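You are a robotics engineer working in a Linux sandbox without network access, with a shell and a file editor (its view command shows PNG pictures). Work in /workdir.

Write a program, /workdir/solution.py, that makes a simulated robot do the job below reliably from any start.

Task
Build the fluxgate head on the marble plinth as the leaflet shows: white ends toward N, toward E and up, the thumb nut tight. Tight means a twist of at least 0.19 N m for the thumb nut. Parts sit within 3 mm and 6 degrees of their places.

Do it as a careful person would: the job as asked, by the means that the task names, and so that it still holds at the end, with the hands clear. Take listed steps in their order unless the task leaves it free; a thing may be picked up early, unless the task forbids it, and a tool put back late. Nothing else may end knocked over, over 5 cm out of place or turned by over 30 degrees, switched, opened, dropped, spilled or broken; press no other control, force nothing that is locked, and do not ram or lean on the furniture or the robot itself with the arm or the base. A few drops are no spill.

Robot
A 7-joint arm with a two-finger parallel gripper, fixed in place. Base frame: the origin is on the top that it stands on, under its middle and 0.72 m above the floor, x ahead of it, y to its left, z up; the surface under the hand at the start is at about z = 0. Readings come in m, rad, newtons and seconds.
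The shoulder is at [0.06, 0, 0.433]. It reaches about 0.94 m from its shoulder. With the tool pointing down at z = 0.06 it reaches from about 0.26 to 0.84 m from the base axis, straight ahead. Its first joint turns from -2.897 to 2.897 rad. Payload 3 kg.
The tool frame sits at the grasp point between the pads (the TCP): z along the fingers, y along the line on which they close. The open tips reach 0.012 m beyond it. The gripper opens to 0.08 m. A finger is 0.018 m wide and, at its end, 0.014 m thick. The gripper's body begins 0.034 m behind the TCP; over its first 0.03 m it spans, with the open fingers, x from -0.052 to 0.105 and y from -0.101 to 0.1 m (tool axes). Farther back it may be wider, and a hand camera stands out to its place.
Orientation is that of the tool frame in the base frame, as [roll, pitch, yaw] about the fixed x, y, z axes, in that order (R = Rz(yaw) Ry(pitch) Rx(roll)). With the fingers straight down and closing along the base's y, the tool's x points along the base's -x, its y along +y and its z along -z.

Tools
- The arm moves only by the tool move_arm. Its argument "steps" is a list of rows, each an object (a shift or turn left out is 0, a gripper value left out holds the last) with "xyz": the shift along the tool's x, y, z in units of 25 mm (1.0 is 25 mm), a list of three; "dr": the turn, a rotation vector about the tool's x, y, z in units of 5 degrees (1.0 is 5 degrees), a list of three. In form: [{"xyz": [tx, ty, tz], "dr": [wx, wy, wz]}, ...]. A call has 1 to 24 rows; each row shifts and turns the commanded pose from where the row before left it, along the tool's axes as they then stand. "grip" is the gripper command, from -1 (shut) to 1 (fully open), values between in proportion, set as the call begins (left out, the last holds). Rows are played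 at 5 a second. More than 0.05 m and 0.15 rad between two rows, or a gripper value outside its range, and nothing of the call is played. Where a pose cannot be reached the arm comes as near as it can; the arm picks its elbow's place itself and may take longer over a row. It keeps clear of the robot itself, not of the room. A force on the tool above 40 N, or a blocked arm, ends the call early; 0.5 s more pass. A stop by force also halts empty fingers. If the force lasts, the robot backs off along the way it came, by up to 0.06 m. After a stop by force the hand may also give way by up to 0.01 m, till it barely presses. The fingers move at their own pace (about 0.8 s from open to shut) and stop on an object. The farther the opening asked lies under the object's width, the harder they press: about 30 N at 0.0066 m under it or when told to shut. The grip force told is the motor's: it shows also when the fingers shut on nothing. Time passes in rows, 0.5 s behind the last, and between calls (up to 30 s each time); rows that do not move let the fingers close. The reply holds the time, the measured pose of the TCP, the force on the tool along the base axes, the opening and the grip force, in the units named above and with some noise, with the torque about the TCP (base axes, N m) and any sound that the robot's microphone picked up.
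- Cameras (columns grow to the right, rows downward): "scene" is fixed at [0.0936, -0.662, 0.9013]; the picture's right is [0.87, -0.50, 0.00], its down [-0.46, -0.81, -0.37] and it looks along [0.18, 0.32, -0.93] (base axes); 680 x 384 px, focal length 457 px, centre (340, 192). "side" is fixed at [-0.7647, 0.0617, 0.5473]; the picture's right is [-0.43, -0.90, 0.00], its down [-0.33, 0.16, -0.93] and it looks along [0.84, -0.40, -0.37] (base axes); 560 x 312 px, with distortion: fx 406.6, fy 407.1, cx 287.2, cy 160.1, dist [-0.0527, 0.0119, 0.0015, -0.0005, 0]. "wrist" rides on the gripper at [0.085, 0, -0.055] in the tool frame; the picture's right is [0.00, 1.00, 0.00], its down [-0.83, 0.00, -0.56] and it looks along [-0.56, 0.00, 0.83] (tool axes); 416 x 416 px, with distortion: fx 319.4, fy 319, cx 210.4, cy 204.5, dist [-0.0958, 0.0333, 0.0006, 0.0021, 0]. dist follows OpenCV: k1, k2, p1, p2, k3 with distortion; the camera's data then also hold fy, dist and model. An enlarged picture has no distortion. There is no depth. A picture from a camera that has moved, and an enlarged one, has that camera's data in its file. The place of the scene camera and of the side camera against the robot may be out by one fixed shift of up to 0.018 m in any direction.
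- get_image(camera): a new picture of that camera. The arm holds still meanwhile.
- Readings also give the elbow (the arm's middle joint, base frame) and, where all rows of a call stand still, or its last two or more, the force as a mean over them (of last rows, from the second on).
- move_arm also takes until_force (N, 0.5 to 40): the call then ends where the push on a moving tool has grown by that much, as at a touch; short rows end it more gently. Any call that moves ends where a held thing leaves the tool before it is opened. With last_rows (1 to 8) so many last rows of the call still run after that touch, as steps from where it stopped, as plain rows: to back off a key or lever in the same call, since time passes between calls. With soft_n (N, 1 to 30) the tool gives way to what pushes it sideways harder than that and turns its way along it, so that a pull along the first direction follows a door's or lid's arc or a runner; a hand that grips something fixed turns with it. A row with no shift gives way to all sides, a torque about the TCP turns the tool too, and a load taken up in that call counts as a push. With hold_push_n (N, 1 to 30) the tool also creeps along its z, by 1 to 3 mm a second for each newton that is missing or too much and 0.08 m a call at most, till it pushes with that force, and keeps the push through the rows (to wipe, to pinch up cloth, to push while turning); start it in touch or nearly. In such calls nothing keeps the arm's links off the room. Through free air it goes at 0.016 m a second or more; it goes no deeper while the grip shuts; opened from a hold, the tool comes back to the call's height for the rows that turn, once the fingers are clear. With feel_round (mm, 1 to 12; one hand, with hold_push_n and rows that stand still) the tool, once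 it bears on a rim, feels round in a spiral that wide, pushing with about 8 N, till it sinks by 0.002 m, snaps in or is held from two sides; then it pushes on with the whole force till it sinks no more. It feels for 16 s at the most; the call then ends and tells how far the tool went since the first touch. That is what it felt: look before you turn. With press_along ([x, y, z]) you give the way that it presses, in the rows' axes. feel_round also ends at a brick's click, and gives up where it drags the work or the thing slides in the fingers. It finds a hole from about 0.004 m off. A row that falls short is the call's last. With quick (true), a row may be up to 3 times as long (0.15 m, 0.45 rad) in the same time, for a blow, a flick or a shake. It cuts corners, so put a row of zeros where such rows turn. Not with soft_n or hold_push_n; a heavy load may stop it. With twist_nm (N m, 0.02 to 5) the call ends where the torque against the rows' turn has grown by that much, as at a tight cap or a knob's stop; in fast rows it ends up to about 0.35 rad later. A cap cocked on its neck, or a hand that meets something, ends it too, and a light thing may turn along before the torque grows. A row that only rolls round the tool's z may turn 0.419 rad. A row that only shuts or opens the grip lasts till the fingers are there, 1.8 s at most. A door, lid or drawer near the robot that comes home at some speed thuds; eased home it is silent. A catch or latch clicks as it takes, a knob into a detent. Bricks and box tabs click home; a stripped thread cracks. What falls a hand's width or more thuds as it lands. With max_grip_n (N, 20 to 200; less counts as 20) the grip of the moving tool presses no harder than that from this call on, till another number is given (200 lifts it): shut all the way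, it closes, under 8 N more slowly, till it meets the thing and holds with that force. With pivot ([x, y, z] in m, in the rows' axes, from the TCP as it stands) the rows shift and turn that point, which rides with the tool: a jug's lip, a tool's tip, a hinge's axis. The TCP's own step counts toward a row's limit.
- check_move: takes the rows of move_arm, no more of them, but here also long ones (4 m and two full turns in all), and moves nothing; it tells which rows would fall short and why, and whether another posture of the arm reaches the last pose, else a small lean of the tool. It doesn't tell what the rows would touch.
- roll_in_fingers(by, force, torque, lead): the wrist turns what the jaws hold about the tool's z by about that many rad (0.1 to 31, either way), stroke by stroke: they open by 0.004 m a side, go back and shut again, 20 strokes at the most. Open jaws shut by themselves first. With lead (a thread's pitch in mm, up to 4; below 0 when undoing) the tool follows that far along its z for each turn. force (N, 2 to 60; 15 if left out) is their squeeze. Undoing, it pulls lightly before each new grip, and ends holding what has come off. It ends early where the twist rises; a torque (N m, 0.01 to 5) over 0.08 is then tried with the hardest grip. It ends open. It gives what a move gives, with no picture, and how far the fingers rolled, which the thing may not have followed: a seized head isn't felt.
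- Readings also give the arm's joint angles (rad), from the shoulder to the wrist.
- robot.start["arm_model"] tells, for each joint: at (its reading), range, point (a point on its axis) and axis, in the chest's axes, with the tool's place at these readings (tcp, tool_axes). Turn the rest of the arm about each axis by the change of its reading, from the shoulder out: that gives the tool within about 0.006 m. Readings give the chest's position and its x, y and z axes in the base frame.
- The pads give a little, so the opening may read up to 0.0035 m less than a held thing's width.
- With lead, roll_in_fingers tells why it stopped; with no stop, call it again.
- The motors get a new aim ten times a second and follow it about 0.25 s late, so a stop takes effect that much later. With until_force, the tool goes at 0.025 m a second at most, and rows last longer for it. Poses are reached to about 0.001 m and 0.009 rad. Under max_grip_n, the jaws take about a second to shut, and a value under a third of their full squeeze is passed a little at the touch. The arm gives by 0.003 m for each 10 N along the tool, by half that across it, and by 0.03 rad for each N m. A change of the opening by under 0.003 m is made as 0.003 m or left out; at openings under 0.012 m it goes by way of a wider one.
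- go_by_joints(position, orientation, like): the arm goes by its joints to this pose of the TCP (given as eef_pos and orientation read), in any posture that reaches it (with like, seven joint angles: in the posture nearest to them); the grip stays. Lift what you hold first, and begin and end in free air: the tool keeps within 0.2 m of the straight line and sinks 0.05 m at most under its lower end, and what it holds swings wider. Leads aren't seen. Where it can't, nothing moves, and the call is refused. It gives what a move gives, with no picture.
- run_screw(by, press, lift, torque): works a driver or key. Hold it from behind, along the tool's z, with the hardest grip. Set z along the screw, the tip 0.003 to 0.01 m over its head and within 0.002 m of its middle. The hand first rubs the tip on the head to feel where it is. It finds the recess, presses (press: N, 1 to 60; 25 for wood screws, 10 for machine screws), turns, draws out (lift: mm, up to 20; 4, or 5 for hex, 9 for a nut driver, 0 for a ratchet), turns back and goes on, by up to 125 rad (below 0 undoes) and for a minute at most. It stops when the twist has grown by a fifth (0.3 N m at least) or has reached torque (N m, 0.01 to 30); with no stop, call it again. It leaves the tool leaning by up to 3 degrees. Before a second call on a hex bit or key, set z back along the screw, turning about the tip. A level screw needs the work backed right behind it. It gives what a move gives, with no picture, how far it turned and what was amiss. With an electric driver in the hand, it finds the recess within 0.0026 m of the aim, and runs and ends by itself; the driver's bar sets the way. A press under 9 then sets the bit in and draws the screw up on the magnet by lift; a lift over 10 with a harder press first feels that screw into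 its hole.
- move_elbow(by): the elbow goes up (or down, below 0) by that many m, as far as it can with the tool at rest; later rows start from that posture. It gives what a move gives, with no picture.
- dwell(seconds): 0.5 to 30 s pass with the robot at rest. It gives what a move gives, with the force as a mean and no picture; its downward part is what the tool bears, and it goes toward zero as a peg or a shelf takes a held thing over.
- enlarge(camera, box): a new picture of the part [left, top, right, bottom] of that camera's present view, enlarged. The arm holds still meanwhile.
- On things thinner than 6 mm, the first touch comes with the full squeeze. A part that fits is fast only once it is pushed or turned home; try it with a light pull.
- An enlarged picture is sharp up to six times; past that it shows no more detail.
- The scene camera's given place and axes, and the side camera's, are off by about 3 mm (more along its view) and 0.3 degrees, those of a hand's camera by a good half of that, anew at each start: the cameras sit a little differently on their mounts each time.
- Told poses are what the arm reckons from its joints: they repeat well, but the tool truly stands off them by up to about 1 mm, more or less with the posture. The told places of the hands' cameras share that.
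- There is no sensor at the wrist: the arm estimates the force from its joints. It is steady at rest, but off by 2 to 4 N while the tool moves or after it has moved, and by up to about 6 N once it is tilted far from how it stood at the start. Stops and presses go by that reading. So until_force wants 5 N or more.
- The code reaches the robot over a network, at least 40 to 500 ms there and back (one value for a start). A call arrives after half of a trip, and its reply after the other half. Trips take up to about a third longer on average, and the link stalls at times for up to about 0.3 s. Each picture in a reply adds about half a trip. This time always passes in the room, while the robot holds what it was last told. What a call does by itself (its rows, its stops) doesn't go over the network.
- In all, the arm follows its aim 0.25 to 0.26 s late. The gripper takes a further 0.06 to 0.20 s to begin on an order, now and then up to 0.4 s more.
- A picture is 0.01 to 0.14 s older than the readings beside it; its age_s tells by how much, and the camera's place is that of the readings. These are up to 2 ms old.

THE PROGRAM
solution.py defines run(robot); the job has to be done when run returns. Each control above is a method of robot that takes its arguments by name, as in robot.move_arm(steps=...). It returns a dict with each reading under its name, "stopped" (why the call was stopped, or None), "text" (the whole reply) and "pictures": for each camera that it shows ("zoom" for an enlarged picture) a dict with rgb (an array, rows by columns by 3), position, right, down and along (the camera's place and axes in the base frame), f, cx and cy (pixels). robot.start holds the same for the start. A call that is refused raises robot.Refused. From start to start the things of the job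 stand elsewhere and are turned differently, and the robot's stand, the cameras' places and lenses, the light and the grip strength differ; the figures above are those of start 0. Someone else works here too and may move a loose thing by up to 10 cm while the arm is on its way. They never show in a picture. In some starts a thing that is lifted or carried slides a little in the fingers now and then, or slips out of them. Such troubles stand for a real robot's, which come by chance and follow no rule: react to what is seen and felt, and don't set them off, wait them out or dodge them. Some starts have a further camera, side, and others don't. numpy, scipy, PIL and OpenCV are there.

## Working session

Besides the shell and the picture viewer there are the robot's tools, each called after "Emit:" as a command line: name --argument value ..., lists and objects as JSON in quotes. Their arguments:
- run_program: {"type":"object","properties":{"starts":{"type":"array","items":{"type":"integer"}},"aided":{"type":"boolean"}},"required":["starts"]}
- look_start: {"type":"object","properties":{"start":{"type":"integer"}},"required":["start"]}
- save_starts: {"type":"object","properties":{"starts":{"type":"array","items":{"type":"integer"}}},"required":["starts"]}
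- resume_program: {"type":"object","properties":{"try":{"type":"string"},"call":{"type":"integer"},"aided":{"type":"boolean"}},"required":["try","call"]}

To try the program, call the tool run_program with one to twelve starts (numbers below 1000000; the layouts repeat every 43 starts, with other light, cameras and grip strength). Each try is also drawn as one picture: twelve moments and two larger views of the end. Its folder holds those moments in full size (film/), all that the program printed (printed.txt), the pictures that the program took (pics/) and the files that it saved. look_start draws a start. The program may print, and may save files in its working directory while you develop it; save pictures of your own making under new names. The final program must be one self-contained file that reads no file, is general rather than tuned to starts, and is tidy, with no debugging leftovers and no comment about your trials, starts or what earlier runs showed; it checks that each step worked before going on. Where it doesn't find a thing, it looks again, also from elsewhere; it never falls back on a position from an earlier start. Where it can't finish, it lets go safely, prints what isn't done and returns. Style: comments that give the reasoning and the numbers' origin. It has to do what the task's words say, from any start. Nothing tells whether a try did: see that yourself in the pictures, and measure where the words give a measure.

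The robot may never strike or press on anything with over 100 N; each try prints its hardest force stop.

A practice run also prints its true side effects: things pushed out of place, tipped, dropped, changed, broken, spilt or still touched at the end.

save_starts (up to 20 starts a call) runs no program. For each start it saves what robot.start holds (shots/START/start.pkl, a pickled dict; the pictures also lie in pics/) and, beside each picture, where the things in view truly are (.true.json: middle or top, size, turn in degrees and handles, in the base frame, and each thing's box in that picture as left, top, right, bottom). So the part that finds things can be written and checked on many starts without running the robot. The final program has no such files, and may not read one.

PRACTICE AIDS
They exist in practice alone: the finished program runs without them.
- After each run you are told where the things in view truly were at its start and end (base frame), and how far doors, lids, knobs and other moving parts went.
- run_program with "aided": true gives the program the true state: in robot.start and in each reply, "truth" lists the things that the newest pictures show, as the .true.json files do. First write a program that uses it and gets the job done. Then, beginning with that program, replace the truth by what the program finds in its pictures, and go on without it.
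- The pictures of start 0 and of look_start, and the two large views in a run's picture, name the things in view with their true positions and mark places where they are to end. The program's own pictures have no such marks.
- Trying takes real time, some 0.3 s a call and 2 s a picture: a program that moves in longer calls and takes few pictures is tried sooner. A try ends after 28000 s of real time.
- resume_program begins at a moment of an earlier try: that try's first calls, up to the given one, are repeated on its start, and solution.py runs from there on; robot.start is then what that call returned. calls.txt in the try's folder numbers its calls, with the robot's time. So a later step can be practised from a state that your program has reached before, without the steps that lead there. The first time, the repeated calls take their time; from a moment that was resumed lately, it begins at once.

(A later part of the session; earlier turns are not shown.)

```bash
cd /workdir && cat src/b_vision.py src/c_arm.py
```

```text
# ---------------------------------------------------------------- pictures

class View:
    """A picture without distortion, and its camera.

    The mount corrects the camera's told place. The hand is what the picture shows of it, as a list of things.
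    """

    def __init__(self, picture, mount=np.eye(4), hand=()):
        self.hand = hand
        axes = np.c_[picture['right'], picture['down'], picture['along']]
        self.told = frame(picture['position'], Rotation.from_matrix(axes).as_rotvec())
        self.pose = self.told @ mount
        self.f = picture['f']
        self.centre = np.array([picture['cx'], picture['cy']]) - 0.5     # pixels counted at their middles
        self.image = cv2.GaussianBlur(picture['rgb'].astype(np.float32), (0, 0), 0.8)
        self.size = np.array(self.image.shape[1::-1])
        self.looks = {}

    @property
    def eye(self):
        return self.pose[:3, 3]

    def project(self, points, pose=None):
        local = apply(inv(self.pose if pose is None else pose), points)
        return local[..., :2] / np.maximum(local[..., 2:], 1e-3) * self.f + self.centre

    def rays(self, pixels):
        rays = np.c_[(pixels - self.centre) / self.f, np.ones(len(pixels))] @ self.pose[:3, :3].T
        return rays / norm(rays, axis=1, keepdims=True)

    def shows(self, pixels, border=0):
        return ((pixels >= border) & (pixels <= self.size - 1 - border)).all(-1)

    def read(self, image, pixels):
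        """An image's values at an (n, m, 2) array of pixels."""
        pixels = pixels.astype(np.float32)
        return np.concatenate([cv2.remap(image, pixels[i:i + 30000], None, cv2.INTER_LINEAR,
                                         borderMode=cv2.BORDER_REPLICATE)
                               for i in range(0, len(pixels), 30000)])

    def look(self, name):
        """How much each pixel looks like a paint or a kind of paint, from 0 to 1."""
        if not self.looks:
            self.looks = self._sort_pixels()
        if name.startswith('not '):
            return 1 - self.looks[name[4:]]
        if name.startswith('label '):       # half of a label is its white letter, and a cradle may hide it
            return 0.3 + 0.7 * self.looks[name[6:]]
        return self.looks[name]

    def _sort_pixels(self):
        # Logarithms turn exposure and colour cast into offsets. The cast is taken
        # from the greyish pixels, the light from each pixel's wide neighbourhood.
        logs = np.log(self.image + 6)
        light = logs.mean(2)
        tint = (logs[..., 0] - logs[..., 1] / 2 - logs[..., 2] / 2) + 0.866j * (logs[..., 1] - logs[..., 2])
        grey = tint[(np.abs(tint) < 0.3) & (light >= np.median(light))]
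        if len(grey):
            tint = tint - np.median(grey.real) - 1j * np.median(grey.imag)
        window = min(0.13 * self.f / max(self.eye[2], 0.05), self.size.min() * 0.8)
        small = cv2.resize((light * 40).astype(np.uint8), None, fx=0.25, fy=0.25, interpolation=cv2.INTER_AREA)
        light = light - cv2.resize(cv2.medianBlur(small, int(window / 8) * 2 + 1), tuple(self.size)) / 40

        def ramp(values, low, high):
            return np.clip((values - low) / (high - low), 0, 1)

        def hue(degrees, spread, strong):
            off = np.angle(tint * np.exp(-1j * degrees * DEG)) / DEG
            return ramp(np.abs(off), 2 * spread, spread) * ramp(np.abs(tint), strong * 0.4, strong)

        grey = ramp(np.abs(tint), 0.4, 0.2)
        looks = {'red': hue(0, 9, 0.6), 'green': hue(140, 25, 0.35), 'blue': hue(218, 25, 0.4),
                 'brass': hue(44, 9, 0.55), 'wood': hue(33, 10, 0.45), 'warm': hue(30, 22, 0.45),
                 'brown': hue(16, 14, 0.35) * ramp(light, -0.1, -0.45), 'grey': grey * ramp(light, -0.6, -0.3),
                 'white': grey * ramp(light, -0.1, 0.25), 'black': grey * ramp(light, -0.25, -0.6),
                 'pale': grey * ramp(light, 0, 0.1), 'dim': ramp(light, 0, -0.12)}
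        return {name: image.astype(np.float32) for name, image in looks.items()}


FAINT = 0.45     # a likeness under this is no sighting


def likeness(view, shape, poses):
    """How well the marks match at each pose: the geometric mean over their groups."""
    total, alive = np.zeros(len(poses)), np.arange(len(poses))
    for look, points in shape.marks:
        pixels = view.project(points @ poses[alive, :3, :3].swapaxes(1, 2) + poses[alive, None, :3, 3])
        values = np.where(view.shows(pixels), view.read(view.look(look), pixels), 0.3)
        total[alive] += np.log(0.05 + 0.95 * values.mean(1)) / len(shape.marks)
        alive = alive[total[alive] > np.log(FAINT)]
        if not len(alive):
            break
    return np.exp(total)


def search(view, shape, lie, around, reach, others=(), turns=48, step=0.003):
    """The likeliest places of a shape, lying as the pose 'lie' does, within reach of a point.

    Its first mark is put on every spot of that look which the others neither hide
    nor take up. Gives (likeness, pose) pairs, the best first.
    """
    look, points = shape.marks[0]
    anchor = apply(lie, points[0])
    steps = np.arange(-reach, reach, step)
    spots = box(around[0] + steps, around[1] + steps, (anchor[2],))
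    pixels = view.project(spots)
    values = view.read(view.look(look), pixels[:, None])[:, 0] * view.shows(pixels)
    spots, pixels, values = (a[values > 0.3] for a in (spots, pixels, values))
    free = cast([*others, *view.hand], view.eye, view.rays(pixels))[0] > norm(spots - view.eye, axis=1) - 0.004
    spots = spots[free][np.argsort(-values[free])[:20000]]
    if not len(spots):
        return []
    yaws = np.arange(turns) * 2 * np.pi / turns
    scores = np.zeros((turns, len(spots)))
    for row, yaw in zip(scores, yaws):
        poses = np.tile(flat(0, 0, yaw) @ lie, (len(spots), 1, 1))
        poses[:, :3, 3] += spots - apply(flat(0, 0, yaw), anchor)
        row[:] = likeness(view, shape, poses)
    found = []
    while len(found) < 4 and scores.max() > FAINT:
        row, column = np.unravel_index(scores.argmax(), scores.shape)
        near = norm(spots - spots[column], axis=1) < 0.03
        turned = (yaws - yaws[row] + np.pi) % (2 * np.pi) - np.pi
        # The marks leave some play, so take the middle of the poses that do as well as the best.
        rows, columns = np.nonzero((scores > scores.max() - 0.015) & near & (np.abs(turned) < 0.4)[:, None])
        turn = flat(0, 0, yaws[row] + turned[rows].mean())
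        found.append((scores.max(), frame(spots[columns].mean(0) - apply(turn, anchor)) @ turn @ lie))
        scores[:, near] = 0
    return found


def outline(view, shape, pose, others):
    """Points of the shape where the picture should show one paint against another.

    Gives them in the shape's frame, with their pixels, the edges' normals there
    and the step in colour along these normals.
    """
    eye = apply(inv(pose), view.eye)
    edges = np.vstack([s.edges for s in shape.solids + shape.holes])
    normals = np.vstack([s.edge_normals for s in shape.solids + shape.holes])
    facing = np.einsum('nj,nkj->nk', eye - edges[:, 0], normals) > 0
    sharp = (normals[:, 0] * normals[:, 1]).sum(1) < 0.9
    edges = edges[(facing[:, 0] != facing[:, 1]) | sharp]
    ends = view.project(apply(pose, edges))
    along = ends[:, 1] - ends[:, 0]
    run = np.r_[0, np.cumsum(np.clip(norm(along, axis=1), 1e-6, 1500))]
    stations = np.arange(2, run[-1], 4.0)               # a point every 4 pixels
    edge = np.searchsorted(run, stations) - 1
    share = ((stations - run[edge]) / np.diff(run)[edge])[:, None]
    points = edges[edge, 0] * (1 - share) + edges[edge, 1] * share
    pixels = view.project(apply(pose, points))
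    inside = view.shows(pixels, 4)
    points, pixels, along = points[inside], pixels[inside], along[edge][inside]
    across = along[:, ::-1] * (-1, 1) / np.maximum(norm(along, axis=1, keepdims=True), 1e-9)
    probes = np.vstack([pixels + across * d for d in (-0.1, 0.1, -2, 2)])
    depth, paint = (a.reshape(4, -1) for a in cast([(shape, pose), *others, *view.hand], view.eye, view.rays(probes)))
    keep = ((np.abs(depth[:2].min(0) - norm(points - eye, axis=1)) < 2.5 * MM) & (paint[0] != paint[1])
            & (paint[:2] == paint[2:]).all(0) & (paint != PAINT['robot']).all(0))
    return points[keep], pixels[keep], across[keep], (COLOURS[paint[1]] - COLOURS[paint[0]])[keep]


def find_edges(view, pixels, across, step, reach):
    """How far along its normal each edge truly lies (pixels), and how clear it is (0 to 1)."""
    offsets = np.arange(-reach - 1.0, reach + 2)
    line = pixels[:, None] + offsets[None, :, None] * across[:, None]
    sideways = (across[:, ::-1] * (1, -1))[:, None]
    colours = sum(view.read(view.image, line + d * sideways) for d in (-1.5, 0, 1.5)) / 3
    step = step - 0.7 * step.mean(1, keepdims=True)     # shadows change the light, not the tint
    step /= norm(step, axis=1, keepdims=True)
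    slope = np.einsum('nmc,nc->nm', colours[:, 2:] - colours[:, :-2], step) / 2
    offsets = offsets[1:-1]
    peak = np.clip((slope * (1 - 0.3 * (offsets / reach) ** 2)).argmax(1), 1, len(offsets) - 2)
    before, at, after = (slope[np.arange(len(peak)), peak + d] for d in (-1, 0, 1))
    good = (at >= before) & (at >= after) & (at > 0.8)
    offset = offsets[peak] + 0.5 * (before - after) / np.minimum(before - 2 * at + after, -1e-6)
    return np.where(good, offset, 0), np.where(good, np.minimum(at / 4, 1), 0)


ON_TABLE = (0.02, 0.02, 0.5 * MM, 1e-4, 1e-4, 0.3)      # how freely a fit may shift (m) and turn (rad)
MOUNT_PLAY = (2 * MM,) * 3 + (0.2 * DEG,) * 3           # the hand camera's, as the robot's data give it


def fit(views, shape, pose, others=(), play=ON_TABLE, axes=None, reaches=(5, 3, 1.5, 0.8), mount=None):
    """Moves a pose until the shape's outline lies on the pictures' edges.

    Edges are sought within each reach (mm) in turn. The play counts in the frame
    'axes' (upright at the shape's middle if left out). With a mount, the camera's
    mount is fitted too. Gives the pose, the share of the outline that was found
    in place, and the mount.
    """
    axes = frame(apply(pose, shape.middle)) if axes is None else axes
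    offset = inv(axes) @ pose
    scale = np.r_[play, MOUNT_PLAY if mount is not None else ()]

    def state(x):
        x = x * scale
        return axes @ frame(x[:3], x[3:6]) @ offset, None if mount is None else mount @ frame(x[6:9], x[9:])

    def misses(x):
        """Each point's distance from its edge, in mm at the thing."""
        moved, camera = state(x)
        return np.concatenate([
            ((view.project(apply(moved, points), None if camera is None else view.told @ camera) - edge)
             * across).sum(1) * grain for view, points, edge, across, grain in found])

    def cost(x):
        # Cauchy's loss: a wrong edge pulls little. Neighbouring points err together, hence the 0.5.
        miss = misses(x)
        return np.r_[np.sign(miss) * np.sqrt(np.log1p((miss / soft) ** 2)) * weights * 0.5, x]

    x = np.zeros(len(scale))
    for reach in reaches:
        moved, camera = state(x)
        found, weights = [], []
        for view in views:
            if camera is not None:
                view.pose = view.told @ camera
            points, pixels, across, step = outline(view, shape, moved, others)
            if len(points):
                grain = norm(apply(moved, shape.middle) - view.eye) / view.f / MM
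                off, clear = find_edges(view, pixels, across, step, max(3, round(reach / grain)))
                found.append((view, points, pixels + off[:, None] * across, across, grain))
                weights.append(clear)
        if sum(map(len, weights)) < 15:
            return pose, 0.0, mount
        weights, soft = np.concatenate(weights), max(reach / 3.5, 0.5 * found[0][4])
        x = least_squares(cost, x, max_nfev=15).x
    moved, camera = state(x)
    return moved, np.mean((np.abs(misses(x)) < 2 * soft) & (weights > 0)), camera


# ---------------------------------------------------------------- the arm

def pose_of(reply):
    return frame(reply['eef_pos'], Rotation.from_euler('xyz', reply['orientation']).as_rotvec())


class Chain:
    """The arm's joints, as the robot's own model tells them."""

    def __init__(self, start):
        model = start['arm_model']
        chest = frame(start['chest position'])
        chest[:3, :3] = np.transpose(start['chest axes'])
        self.at, self.limits = np.array(model['at']), np.array(model['range'])
        self.points = apply(chest, model['point'])
        self.axes = model['axis'] @ chest[:3, :3].T / norm(model['axis'], axis=1, keepdims=True)
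        self.tool = pose_of(start)
        self.shoulder = self.points[0]

    def place(self, joints):
        """The tool's pose, and each joint's point and axis."""
        pose, points, axes = np.eye(4), [], []
        for point, axis, turn in zip(self.points, self.axes, joints - self.at):
            points.append(apply(pose, point))
            axes.append(pose[:3, :3] @ axis)
            about = frame(turn=axis * turn)
            about[:3, 3] = point - about[:3, :3] @ point
            pose = pose @ about
        return pose @ self.tool, np.array(points), np.array(axes)

    def bearing(self, point):
        return np.arctan2(*(point - self.shoulder)[1::-1])

    def guess(self, pose, swivel=0.0):
        """A posture to solve from, with the elbow straight up or swung aside."""
        bearing, middle = self.bearing(pose[:3, 3]), self.limits[6].mean()
        wrist = middle + (bearing - yaw_of(pose) - middle) % (2 * np.pi) - np.pi
        return np.array([bearing - 0.7 * swivel, 0.4, swivel, 2.0, 0, np.pi - 2.4, wrist])

    def solve(self, pose, joints):
        """Joint angles for a pose near the given ones, the third joint kept; None if out of reach."""
        *across, along = apply(inv(pose), self.shoulder) + 0.21 * UP
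        if np.hypot(norm(across) - 0.088, along) > 0.72:        # the wrist, from the shoulder
            return None
        joints, free = np.array(joints, float), [0, 1, 3, 4, 5, 6]
        for _ in range(25):
            tool, points, axes = self.place(joints)
            miss = np.r_[pose[:3, 3] - tool[:3, 3], 0.3 * turn_of(pose @ inv(tool))]    # 1 rad as 0.3 m
            if norm(miss) < 0.3 * MM:
                return joints if self.slack(joints) > 0.03 else None
            jacobian = np.c_[np.cross(axes, tool[:3, 3] - points), 0.3 * axes][free]
            step = np.linalg.solve(jacobian @ jacobian.T + 1e-5 * np.eye(6), jacobian @ miss)
            joints[free] += step / max(1, np.abs(step).max() / 0.4)
        return None

    def slack(self, joints):
        """How far (rad) the joints are from their limits, and the elbow from straight (0.47 rad)."""
        return min((joints - self.limits[:, 0]).min(), (self.limits[:, 1] - joints).min(), joints[3] - 0.55)

    def balls(self, joints):
        """Balls that hold the upper arm, the forearm and the wrist."""
        tool, points, _ = self.place(joints)
        spine = np.array([*points[[1, 2, 3, 4]], apply(tool, (0, 0, -0.22)), apply(tool, (0, 0, -0.13))])
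        radii = np.array([0.08, 0.08, 0.1, 0.1, 0.055, 0.05])
        return (np.linspace(spine[:-1], spine[1:], 6).reshape(-1, 3), np.linspace(radii[:-1], radii[1:], 6).ravel())


class Arm:
    """Moves the tool to poses, and keeps the newest readings."""

    def __init__(self, robot):
        self.robot = robot
        self.chain = Chain(robot.start)
        self.note(robot.start)

    def note(self, reply):
        self.reply, self.pose = reply, pose_of(reply)
        self.joints, self.opening = np.array(reply['joint angles']), reply['grip_width']
        return reply['stopped']

    def rows(self, path, step):
        poses = [self.pose] + stations([self.pose, *path], step)
        changes = [inv(a) @ b for a, b in zip(poses, poses[1:])]
        return [{'xyz': (c[:3, 3] / 0.025).tolist(), 'dr': (turn_of(c) / (5 * DEG)).tolist()} for c in changes]

    def can_follow(self, *path):
        return not self.robot.check_move(steps=self.rows(path, 0.03)[:24]).get('would fall short')

    def play(self, path, step, **options):
        """Gives the reason if the move was stopped."""
        rows = self.rows(path, step)
        for first in range(0, len(rows), 24):
            if self.note(self.robot.move_arm(steps=rows[first:first + 24], **options)):
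                break
        return self.reply['stopped']

    def move(self, *path, step=0.025, **options):
        """Straight legs through free air."""
        stopped = self.play(path, step, **options)
        if stopped or apart(self.pose, path[-1])[0] > 0.005:
            raise Setback(f'the hand did not get through: {stopped or "it fell short"}')

    def line_up(self, pose):
        """Friction leaves the tool up to 1 mm off; the readings are steadier, so correct by them."""
        for _ in range(3):
            self.move(pose)
            if np.less(apart(self.pose, pose), (0.35 * MM, 0.3 * DEG)).all():
                break

    def feel(self, pose, force=7.0):
        """Toward a pose until something resists. A stop comes 0.25 s late: at 7 mm/s that adds some 5 N."""
        return self.play([pose], 1.4 * MM, until_force=force)

    def swing(self, joints, pose=None):
        """By the joints, in legs short enough for the robot to take the way that was checked."""
        legs = np.linspace(self.joints, joints, int(np.abs(joints - self.joints)[:6].max()) + 2)[1:]
        for leg in legs:
            end = pose if pose is not None and np.allclose(leg, joints) else self.chain.place(leg)[0]
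            try:
                stopped = self.note(self.robot.go_by_joints(
                    position=end[:3, 3].tolist(), like=leg.tolist(),
                    orientation=Rotation.from_matrix(end[:3, :3]).as_euler('xyz').tolist()))
            except self.robot.Refused as refusal:
                stopped = refusal
            if stopped:
                raise Setback(f'the arm did not get there: {stopped}')

    def open_to(self, opening):
        """0 shuts. The rows give the fingers the 1.2 s that they may take."""
        self.note(self.robot.move_arm(steps=[{}] * 4, grip=min(opening / 0.04 - 1, 1.0)))

    def rest(self):
        self.note(self.robot.dwell(seconds=0.5))
```

```bash
cd /workdir && cat src/d_plan.py
```

```text
# ---------------------------------------------------------------- planning

SHAPES = {'plinth': PLINTH, 'block': BLOCK, 'rest': REST, 'table': TABLE, **PARTS,
          'leaflet': LEAFLET, 'wall': WALL, 'stand': STAND}
FURNITURE = ('leaflet', 'wall', 'stand')
ROUND = ('blue sensor', 'thumb nut')        # about their z

HOVER = 0.075       # the camera has a part in the middle of its picture from this far back
POISE = 0.026       # from this far back the fingertips are just clear of any part
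TRAVEL = 0.16       # the fingertips then pass 28 mm over the finished head
# How far over its seat each part is still 4 mm clear of what takes it.
ENTRY = {'red sensor': 0.013, 'green sensor': 0.013, 'blue sensor': 0.036, 'clamp strap': 0.047, 'thumb nut': 0.017}

Grip = namedtuple('Grip', 'cost tool opening width held')
Load = namedtuple('Load', 'name width held')        # held: the part's pose in the tool frame


def holds(name, pose):
    """Where the fingers can take a part: (cost, point, width, fingertips' level, yaws) in the base frame."""
    upright = abs(pose[2, 2]) > 0.8
    if name in ROUND and upright:
        # High on the rod, to end over its socket; on the nut's disc, to end over the strap.
        z, width, below = (0.066, 0.016, 0.011) if name == 'blue sensor' else (0.0085, 0.0258, 0.0055)
        point = apply(pose, z * UP)
        return [(0, point, width, point[2] - below, np.arange(0, 360, 15) * DEG)]
    if name == 'blue sensor':
        spots = [(0, (0, 0, 62), 16, 6.5), (1, (0, 0, 52), 14.3, 6.5)]
    elif name == 'thumb nut':
        spots = [(0, (0, 0, 8.5), 25.8, 9)]
    elif name == 'clamp strap':
        # The strap ends on the green sensor, so no fingertip may stand out under it.
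        # A deeper hold serves only to fetch it.
        spots = [(abs(x) / 15 + extra, (x, 0, 4.5), 26 + x / 12, below) for x in (0, -20, 20, -44, 44)
                 for extra, below in ((0, 3.7), (1, 10), (2, 16.5))]
    else:
        spots = [(abs(x) / 15, (x, 0, 0), 15.7 if abs(x) > 30 else 14.1, 6.5) for x in (0, -12, 12, -22, 22, -41, 41)]
    along = pose[:2, 2 if name in ROUND else 0]
    yaws = np.arctan2(along[1], along[0]) + np.array([0, np.pi])
    return [(cost, apply(pose, np.array(point) * MM), width * MM, apply(pose, np.array(point) * MM)[2] - below * MM,
             yaws) for cost, point, width, below in spots]


def grips(name, pose):
    """The ways to take a part, the plainest first.

    The hand may lean along the pads (pitch) or across them (roll). It may also come
    askew onto a long part, which then turns to the pads as they close.
    """
    found = []
    skews = (0,) if name in ROUND else (0, -20, 20, -40, 40, -60, 60)
    rolls = (0, -8, 8, -18, 18, -28, 28) if name == 'clamp strap' else (0, -8, 8)
    for cost, point, width, level, yaws in holds(name, pose):
        for yaw, pitch, roll, skew in itertools.product(yaws, (0, -12, 12, -24, 24, -35, 35, -45, 45), rolls, skews):
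            if roll and skew:
                continue
            tool = pointing_down(yaw, pitch * DEG, roll * DEG)
            # 7 mm of air at each pad, but 3 mm in a roll, which takes the lower finger toward the table.
            opening = round(width / np.cos(skew * DEG) + 0.018 * abs(np.tan(skew * DEG))
                            + (0.006 if roll else 0.014), 3)
            way = tool[2, :3] * (1, 0, 1) / norm(tool[2, ::2][:2])          # upward, along the pads
            lowest = -np.abs(tool[2, :3]) @ (0.009, opening / 2 + 0.014, TIP)
            rise = (level - lowest - point[2]) / (way @ tool[2, :3])
            cover = np.abs(way) @ (0.009, 0, TIP) - rise                   # of the pads beyond the part's middle
            if 3 * MM < cover < 12 * MM:
                tool[:3, 3] = point + tool[:3, :3] @ way * rise
                turned = frame(point) @ flat(0, 0, skew * DEG) @ frame(-point) @ tool
                found.append(Grip(cost + abs(pitch) / 15 + abs(roll) / 4 + abs(skew) / 12,
                                  turned, opening, width, inv(tool) @ pose))
    return sorted(found, key=lambda grip: grip.cost)


def spins(name):
    """The turns that leave a part's place as it is."""
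    return [flat(0, 0, yaw * DEG) for yaw in (range(0, 360, 15) if name in ROUND else (0,))]


class Planner:
    """Chooses grips and ways that the arm reaches and that touch nothing else."""

    def __init__(self, arm, places):
        self.arm, self.chain, self.places = arm, arm.chain, places

    def things(self, *but):
        return [(SHAPES[name], pose) for name, pose in self.places.items() if name not in but]

    def hand_gap(self, tool, opening, name=None, load=None):
        """The room round the hand, less 3 mm for its body and 8 mm toward the furniture.

        The fingers may touch the named part. A load counts as part of the hand.
        """
        fingers, body = apply(tool, finger_skin(round(opening, 3))), apply(tool, HAND_SKIN)
        if load:
            fingers = np.vstack([fingers, apply(tool @ load.held, PARTS[load.name].skin)])
        furniture = [(SHAPES[key], self.places[key]) for key in FURNITURE if key in self.places]
        gap = clearance(self.things(name, *FURNITURE), fingers)
        if gap > 0:
            gap = clearance(self.things(*FURNITURE), body, 0.003, gap)
        if gap > 0:
            gap = clearance(furniture, np.vstack([fingers, body]), 0.008, gap)
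        return gap

    def arm_gap(self, joints):
        things = [(SHAPES[key], self.places[key]) for key in ('leaflet', 'wall', 'table') if key in self.places]
        return clearance(things, *self.chain.balls(joints))

    def follow(self, path, opening, name=None, load=None):
        """The postures at a path's corners, or None if the arm cannot follow it freely.

        The elbow stays straight up unless a joint would then come near its limit.
        """
        if any(self.hand_gap(pose, opening, name, load) <= 0 for pose in path[:1] + stations(path, 0.015, 0.15)):
            return None
        best = 0.0, None
        for swivel in (0, 0.4, -0.4, 0.8, -0.8):
            joints, postures = self.chain.guess(path[0], swivel), []
            for pose in path:
                joints = self.chain.solve(pose, joints)
                if joints is None or self.arm_gap(joints) <= 0:
                    break
                postures.append(joints)
            else:
                slack = min(map(self.chain.slack, postures))
                if slack > best[0] + (0.05 if best[1] else 0):
                    best = slack, postures
            if best[0] > 0.12:
                break
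        return best[1]

    def aloft(self, pose, height=0.0):
        """The pose lifted to a height, and shifted to where the arm is neither folded nor stretched.

        The wrist is 0.21 m behind the TCP and 0.088 m nearer the base; the elbow
        has room to spare while it is 0.235 to 0.69 m from the shoulder.
        """
        pose = raised(pose, max(height - pose[2, 3], 0))
        *across, up = apply(pose, (0, 0, -0.21)) - self.chain.shoulder
        least, most = 0.088 + np.sqrt(np.maximum(np.square((0.235, 0.69)) - up ** 2, 0))
        return frame(np.r_[across, 0] * (np.clip(norm(across), least, most) / norm(across) - 1)) @ pose

    def approach(self, tool):
        """The way out from a grip for the empty hand, up to where it looks at the part."""
        return [tool, backed(tool, POISE), self.aloft(backed(tool, HOVER))]

    def lift(self, tool):
        """The way out with a part: straight up first, for the blue sensor stands 15 mm deep in its block."""
        return [tool, raised(tool, 0.02), self.aloft(backed(raised(tool, 0.02), HOVER - 0.02))]

    def entrance(self, tool, name):
        """The way out from a berth, up to where the hand looks at it."""
        return [tool, raised(tool, ENTRY[name]), self.aloft(raised(tool, ENTRY[name] + 0.04))]

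    def strain(self, path, opening, name):
        """What it costs to have the tool at the start of a path and leave by it; None if that cannot be done."""
        postures = self.follow([*path, self.aloft(path[-1], TRAVEL)], opening, name)
        if postures is None:
            return None
        tight = max(0.0, 1 - min(map(self.chain.slack, postures)) / 0.3)
        return 2 * tight ** 3 + 2 * abs(postures[0][2]) + 0.1 * abs(postures[0][6] - self.arm.joints[6])

    def berths(self, load, place):
        """(cost, tool pose) for each free way of holding the load at a place, the cheapest first."""
        found = []
        for spin in spins(load.name):
            tool = place @ spin @ inv(load.held)
            if tool[2, 2] < -0.5:
                cost = self.strain(self.entrance(tool, load.name), load.width + 0.005, load.name)
                if cost is not None:
                    found.append((cost, tool))
        return sorted(found, key=lambda berth: berth[0])

    def seatings(self, load):
        """The berths at the load's seat. The nut is turned about the tool's z, so it has to lie on it."""
        if load.name == 'thumb nut' and (load.held[2, 2] > -np.cos(4 * DEG) or norm(
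                apply(load.held, 0.0085 * UP)[:2]) > 3 * MM):
            return []
        return self.berths(load, self.places['plinth'] @ SEATS[load.name])

    def effort(self, name, grip):
        """What it costs to take a grip and lift the part; None if that cannot be done."""
        beside = self.things(name, 'table', 'block', 'rest')
        if clearance(beside, apply(grip.tool @ grip.held, PARTS[name].skin)) < min(
                0.003, clearance(beside, apply(self.places[name], PARTS[name].skin)) - 1e-4):
            return None         # it would turn into something
        cost = self.strain(self.approach(grip.tool), grip.opening, name)
        if cost is None or self.strain(self.lift(grip.tool), grip.width, name) is None:
            return None
        return grip.cost + cost

    def choose(self, name, barred=()):
        """The best grip, and whether it also serves at the seat. A second grip costs like a lean of 45 degrees."""
        best, seatable = (np.inf, None, False), {}
        for grip in grips(name, self.places[name]):
            if grip.cost > best[0] - 0.2:
                break
            key = tuple(np.round(grip.held[:3, 2:] if name in ROUND else grip.held[:3], 3).ravel())
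            if any(np.less(apart(grip.tool, tool), (0.004, 4 * DEG)).all() for tool in barred) or (
                    seatable.get(key) == [] and grip.cost + 3 > best[0]):
                continue
            cost = self.effort(name, grip)
            if cost is None:
                continue
            if key not in seatable:
                seatable[key] = self.seatings(Load(name, grip.width, grip.held))
            cost += seatable[key][0][0] if seatable[key] else 3
            if cost < best[0]:
                best = cost, grip, bool(seatable[key])
        return best[1:]

    def layby(self, load):
        """A berth on the bare table from which the load can be taken again as its seat needs it."""
        name, here = load.name, self.arm.pose[:3, 3]
        # The table's top reaches well beyond this stretch in front of the leaflet, where the parts lie.
        spots = apply(self.places['leaflet'], box(np.arange(-0.25, 0.31, 0.03), np.arange(-0.44, -0.16, 0.03), (0,)))
        awkward = np.abs(norm(spots[:, :2] - self.chain.shoulder[:2], axis=1) - 0.48)
        for spot in spots[np.argsort(norm(spots - here, axis=1) + 2 * awkward)]:
            if clearance(self.things('table'), spot[None] + 0.01 * UP, cap=0.1) < PARTS[name].radius + 0.02:
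                continue
            for yaw in yaw_of(self.arm.pose @ load.held) + np.array([0, 30, -30, 60, -60, 90, -90, 140, -140]) * DEG:
                place = flat(*spot[:2], yaw, 0.008 if 'sensor' in name else 0)
                tips = apply(place @ inv(load.held), finger_skin(round(load.width + 0.005, 3)))[:, 2].min()
                berths = self.berths(load, raised(place, max(0.0005 - tips, 0)))
                if berths and any(self.strain(self.approach(grip.tool), grip.opening, name) is not None
                                  and self.seatings(Load(name, grip.width, grip.held))
                                  for grip in grips(name, place)[:24] if grip.cost == 0):
                    return berths[0][1]
                if name in ROUND:
                    break
        raise Setback(f'there is no place to take the {name} anew')

    def route(self, way, opening, name=None, load=None):
        """How to get to the outer end of a way: the pose to rise to, then the postures to swing through."""
        here = self.arm.pose
        hang = here[2, 3] - apply(here @ load.held, PARTS[name].corners)[:, 2].min() if load else 0
        for height in TRAVEL + max(hang - 0.02, 0) + np.array([0, 0.06, 0.12, 0.2]):
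            up = self.aloft(here, height)
            start = self.chain.solve(up, self.arm.joints)
            down = self.follow([*way, self.aloft(way[-1], height)], opening, name)
            if start is not None and down is not None and all(
                    min(self.hand_gap(self.chain.place(joints)[0], opening, name, load), self.arm_gap(joints)) > 0
                    for joints in np.linspace(start, down[-1], 25)[1:]):
                return up, down[-1], down[-2]
        raise Setback('there is no free way for the arm')
```

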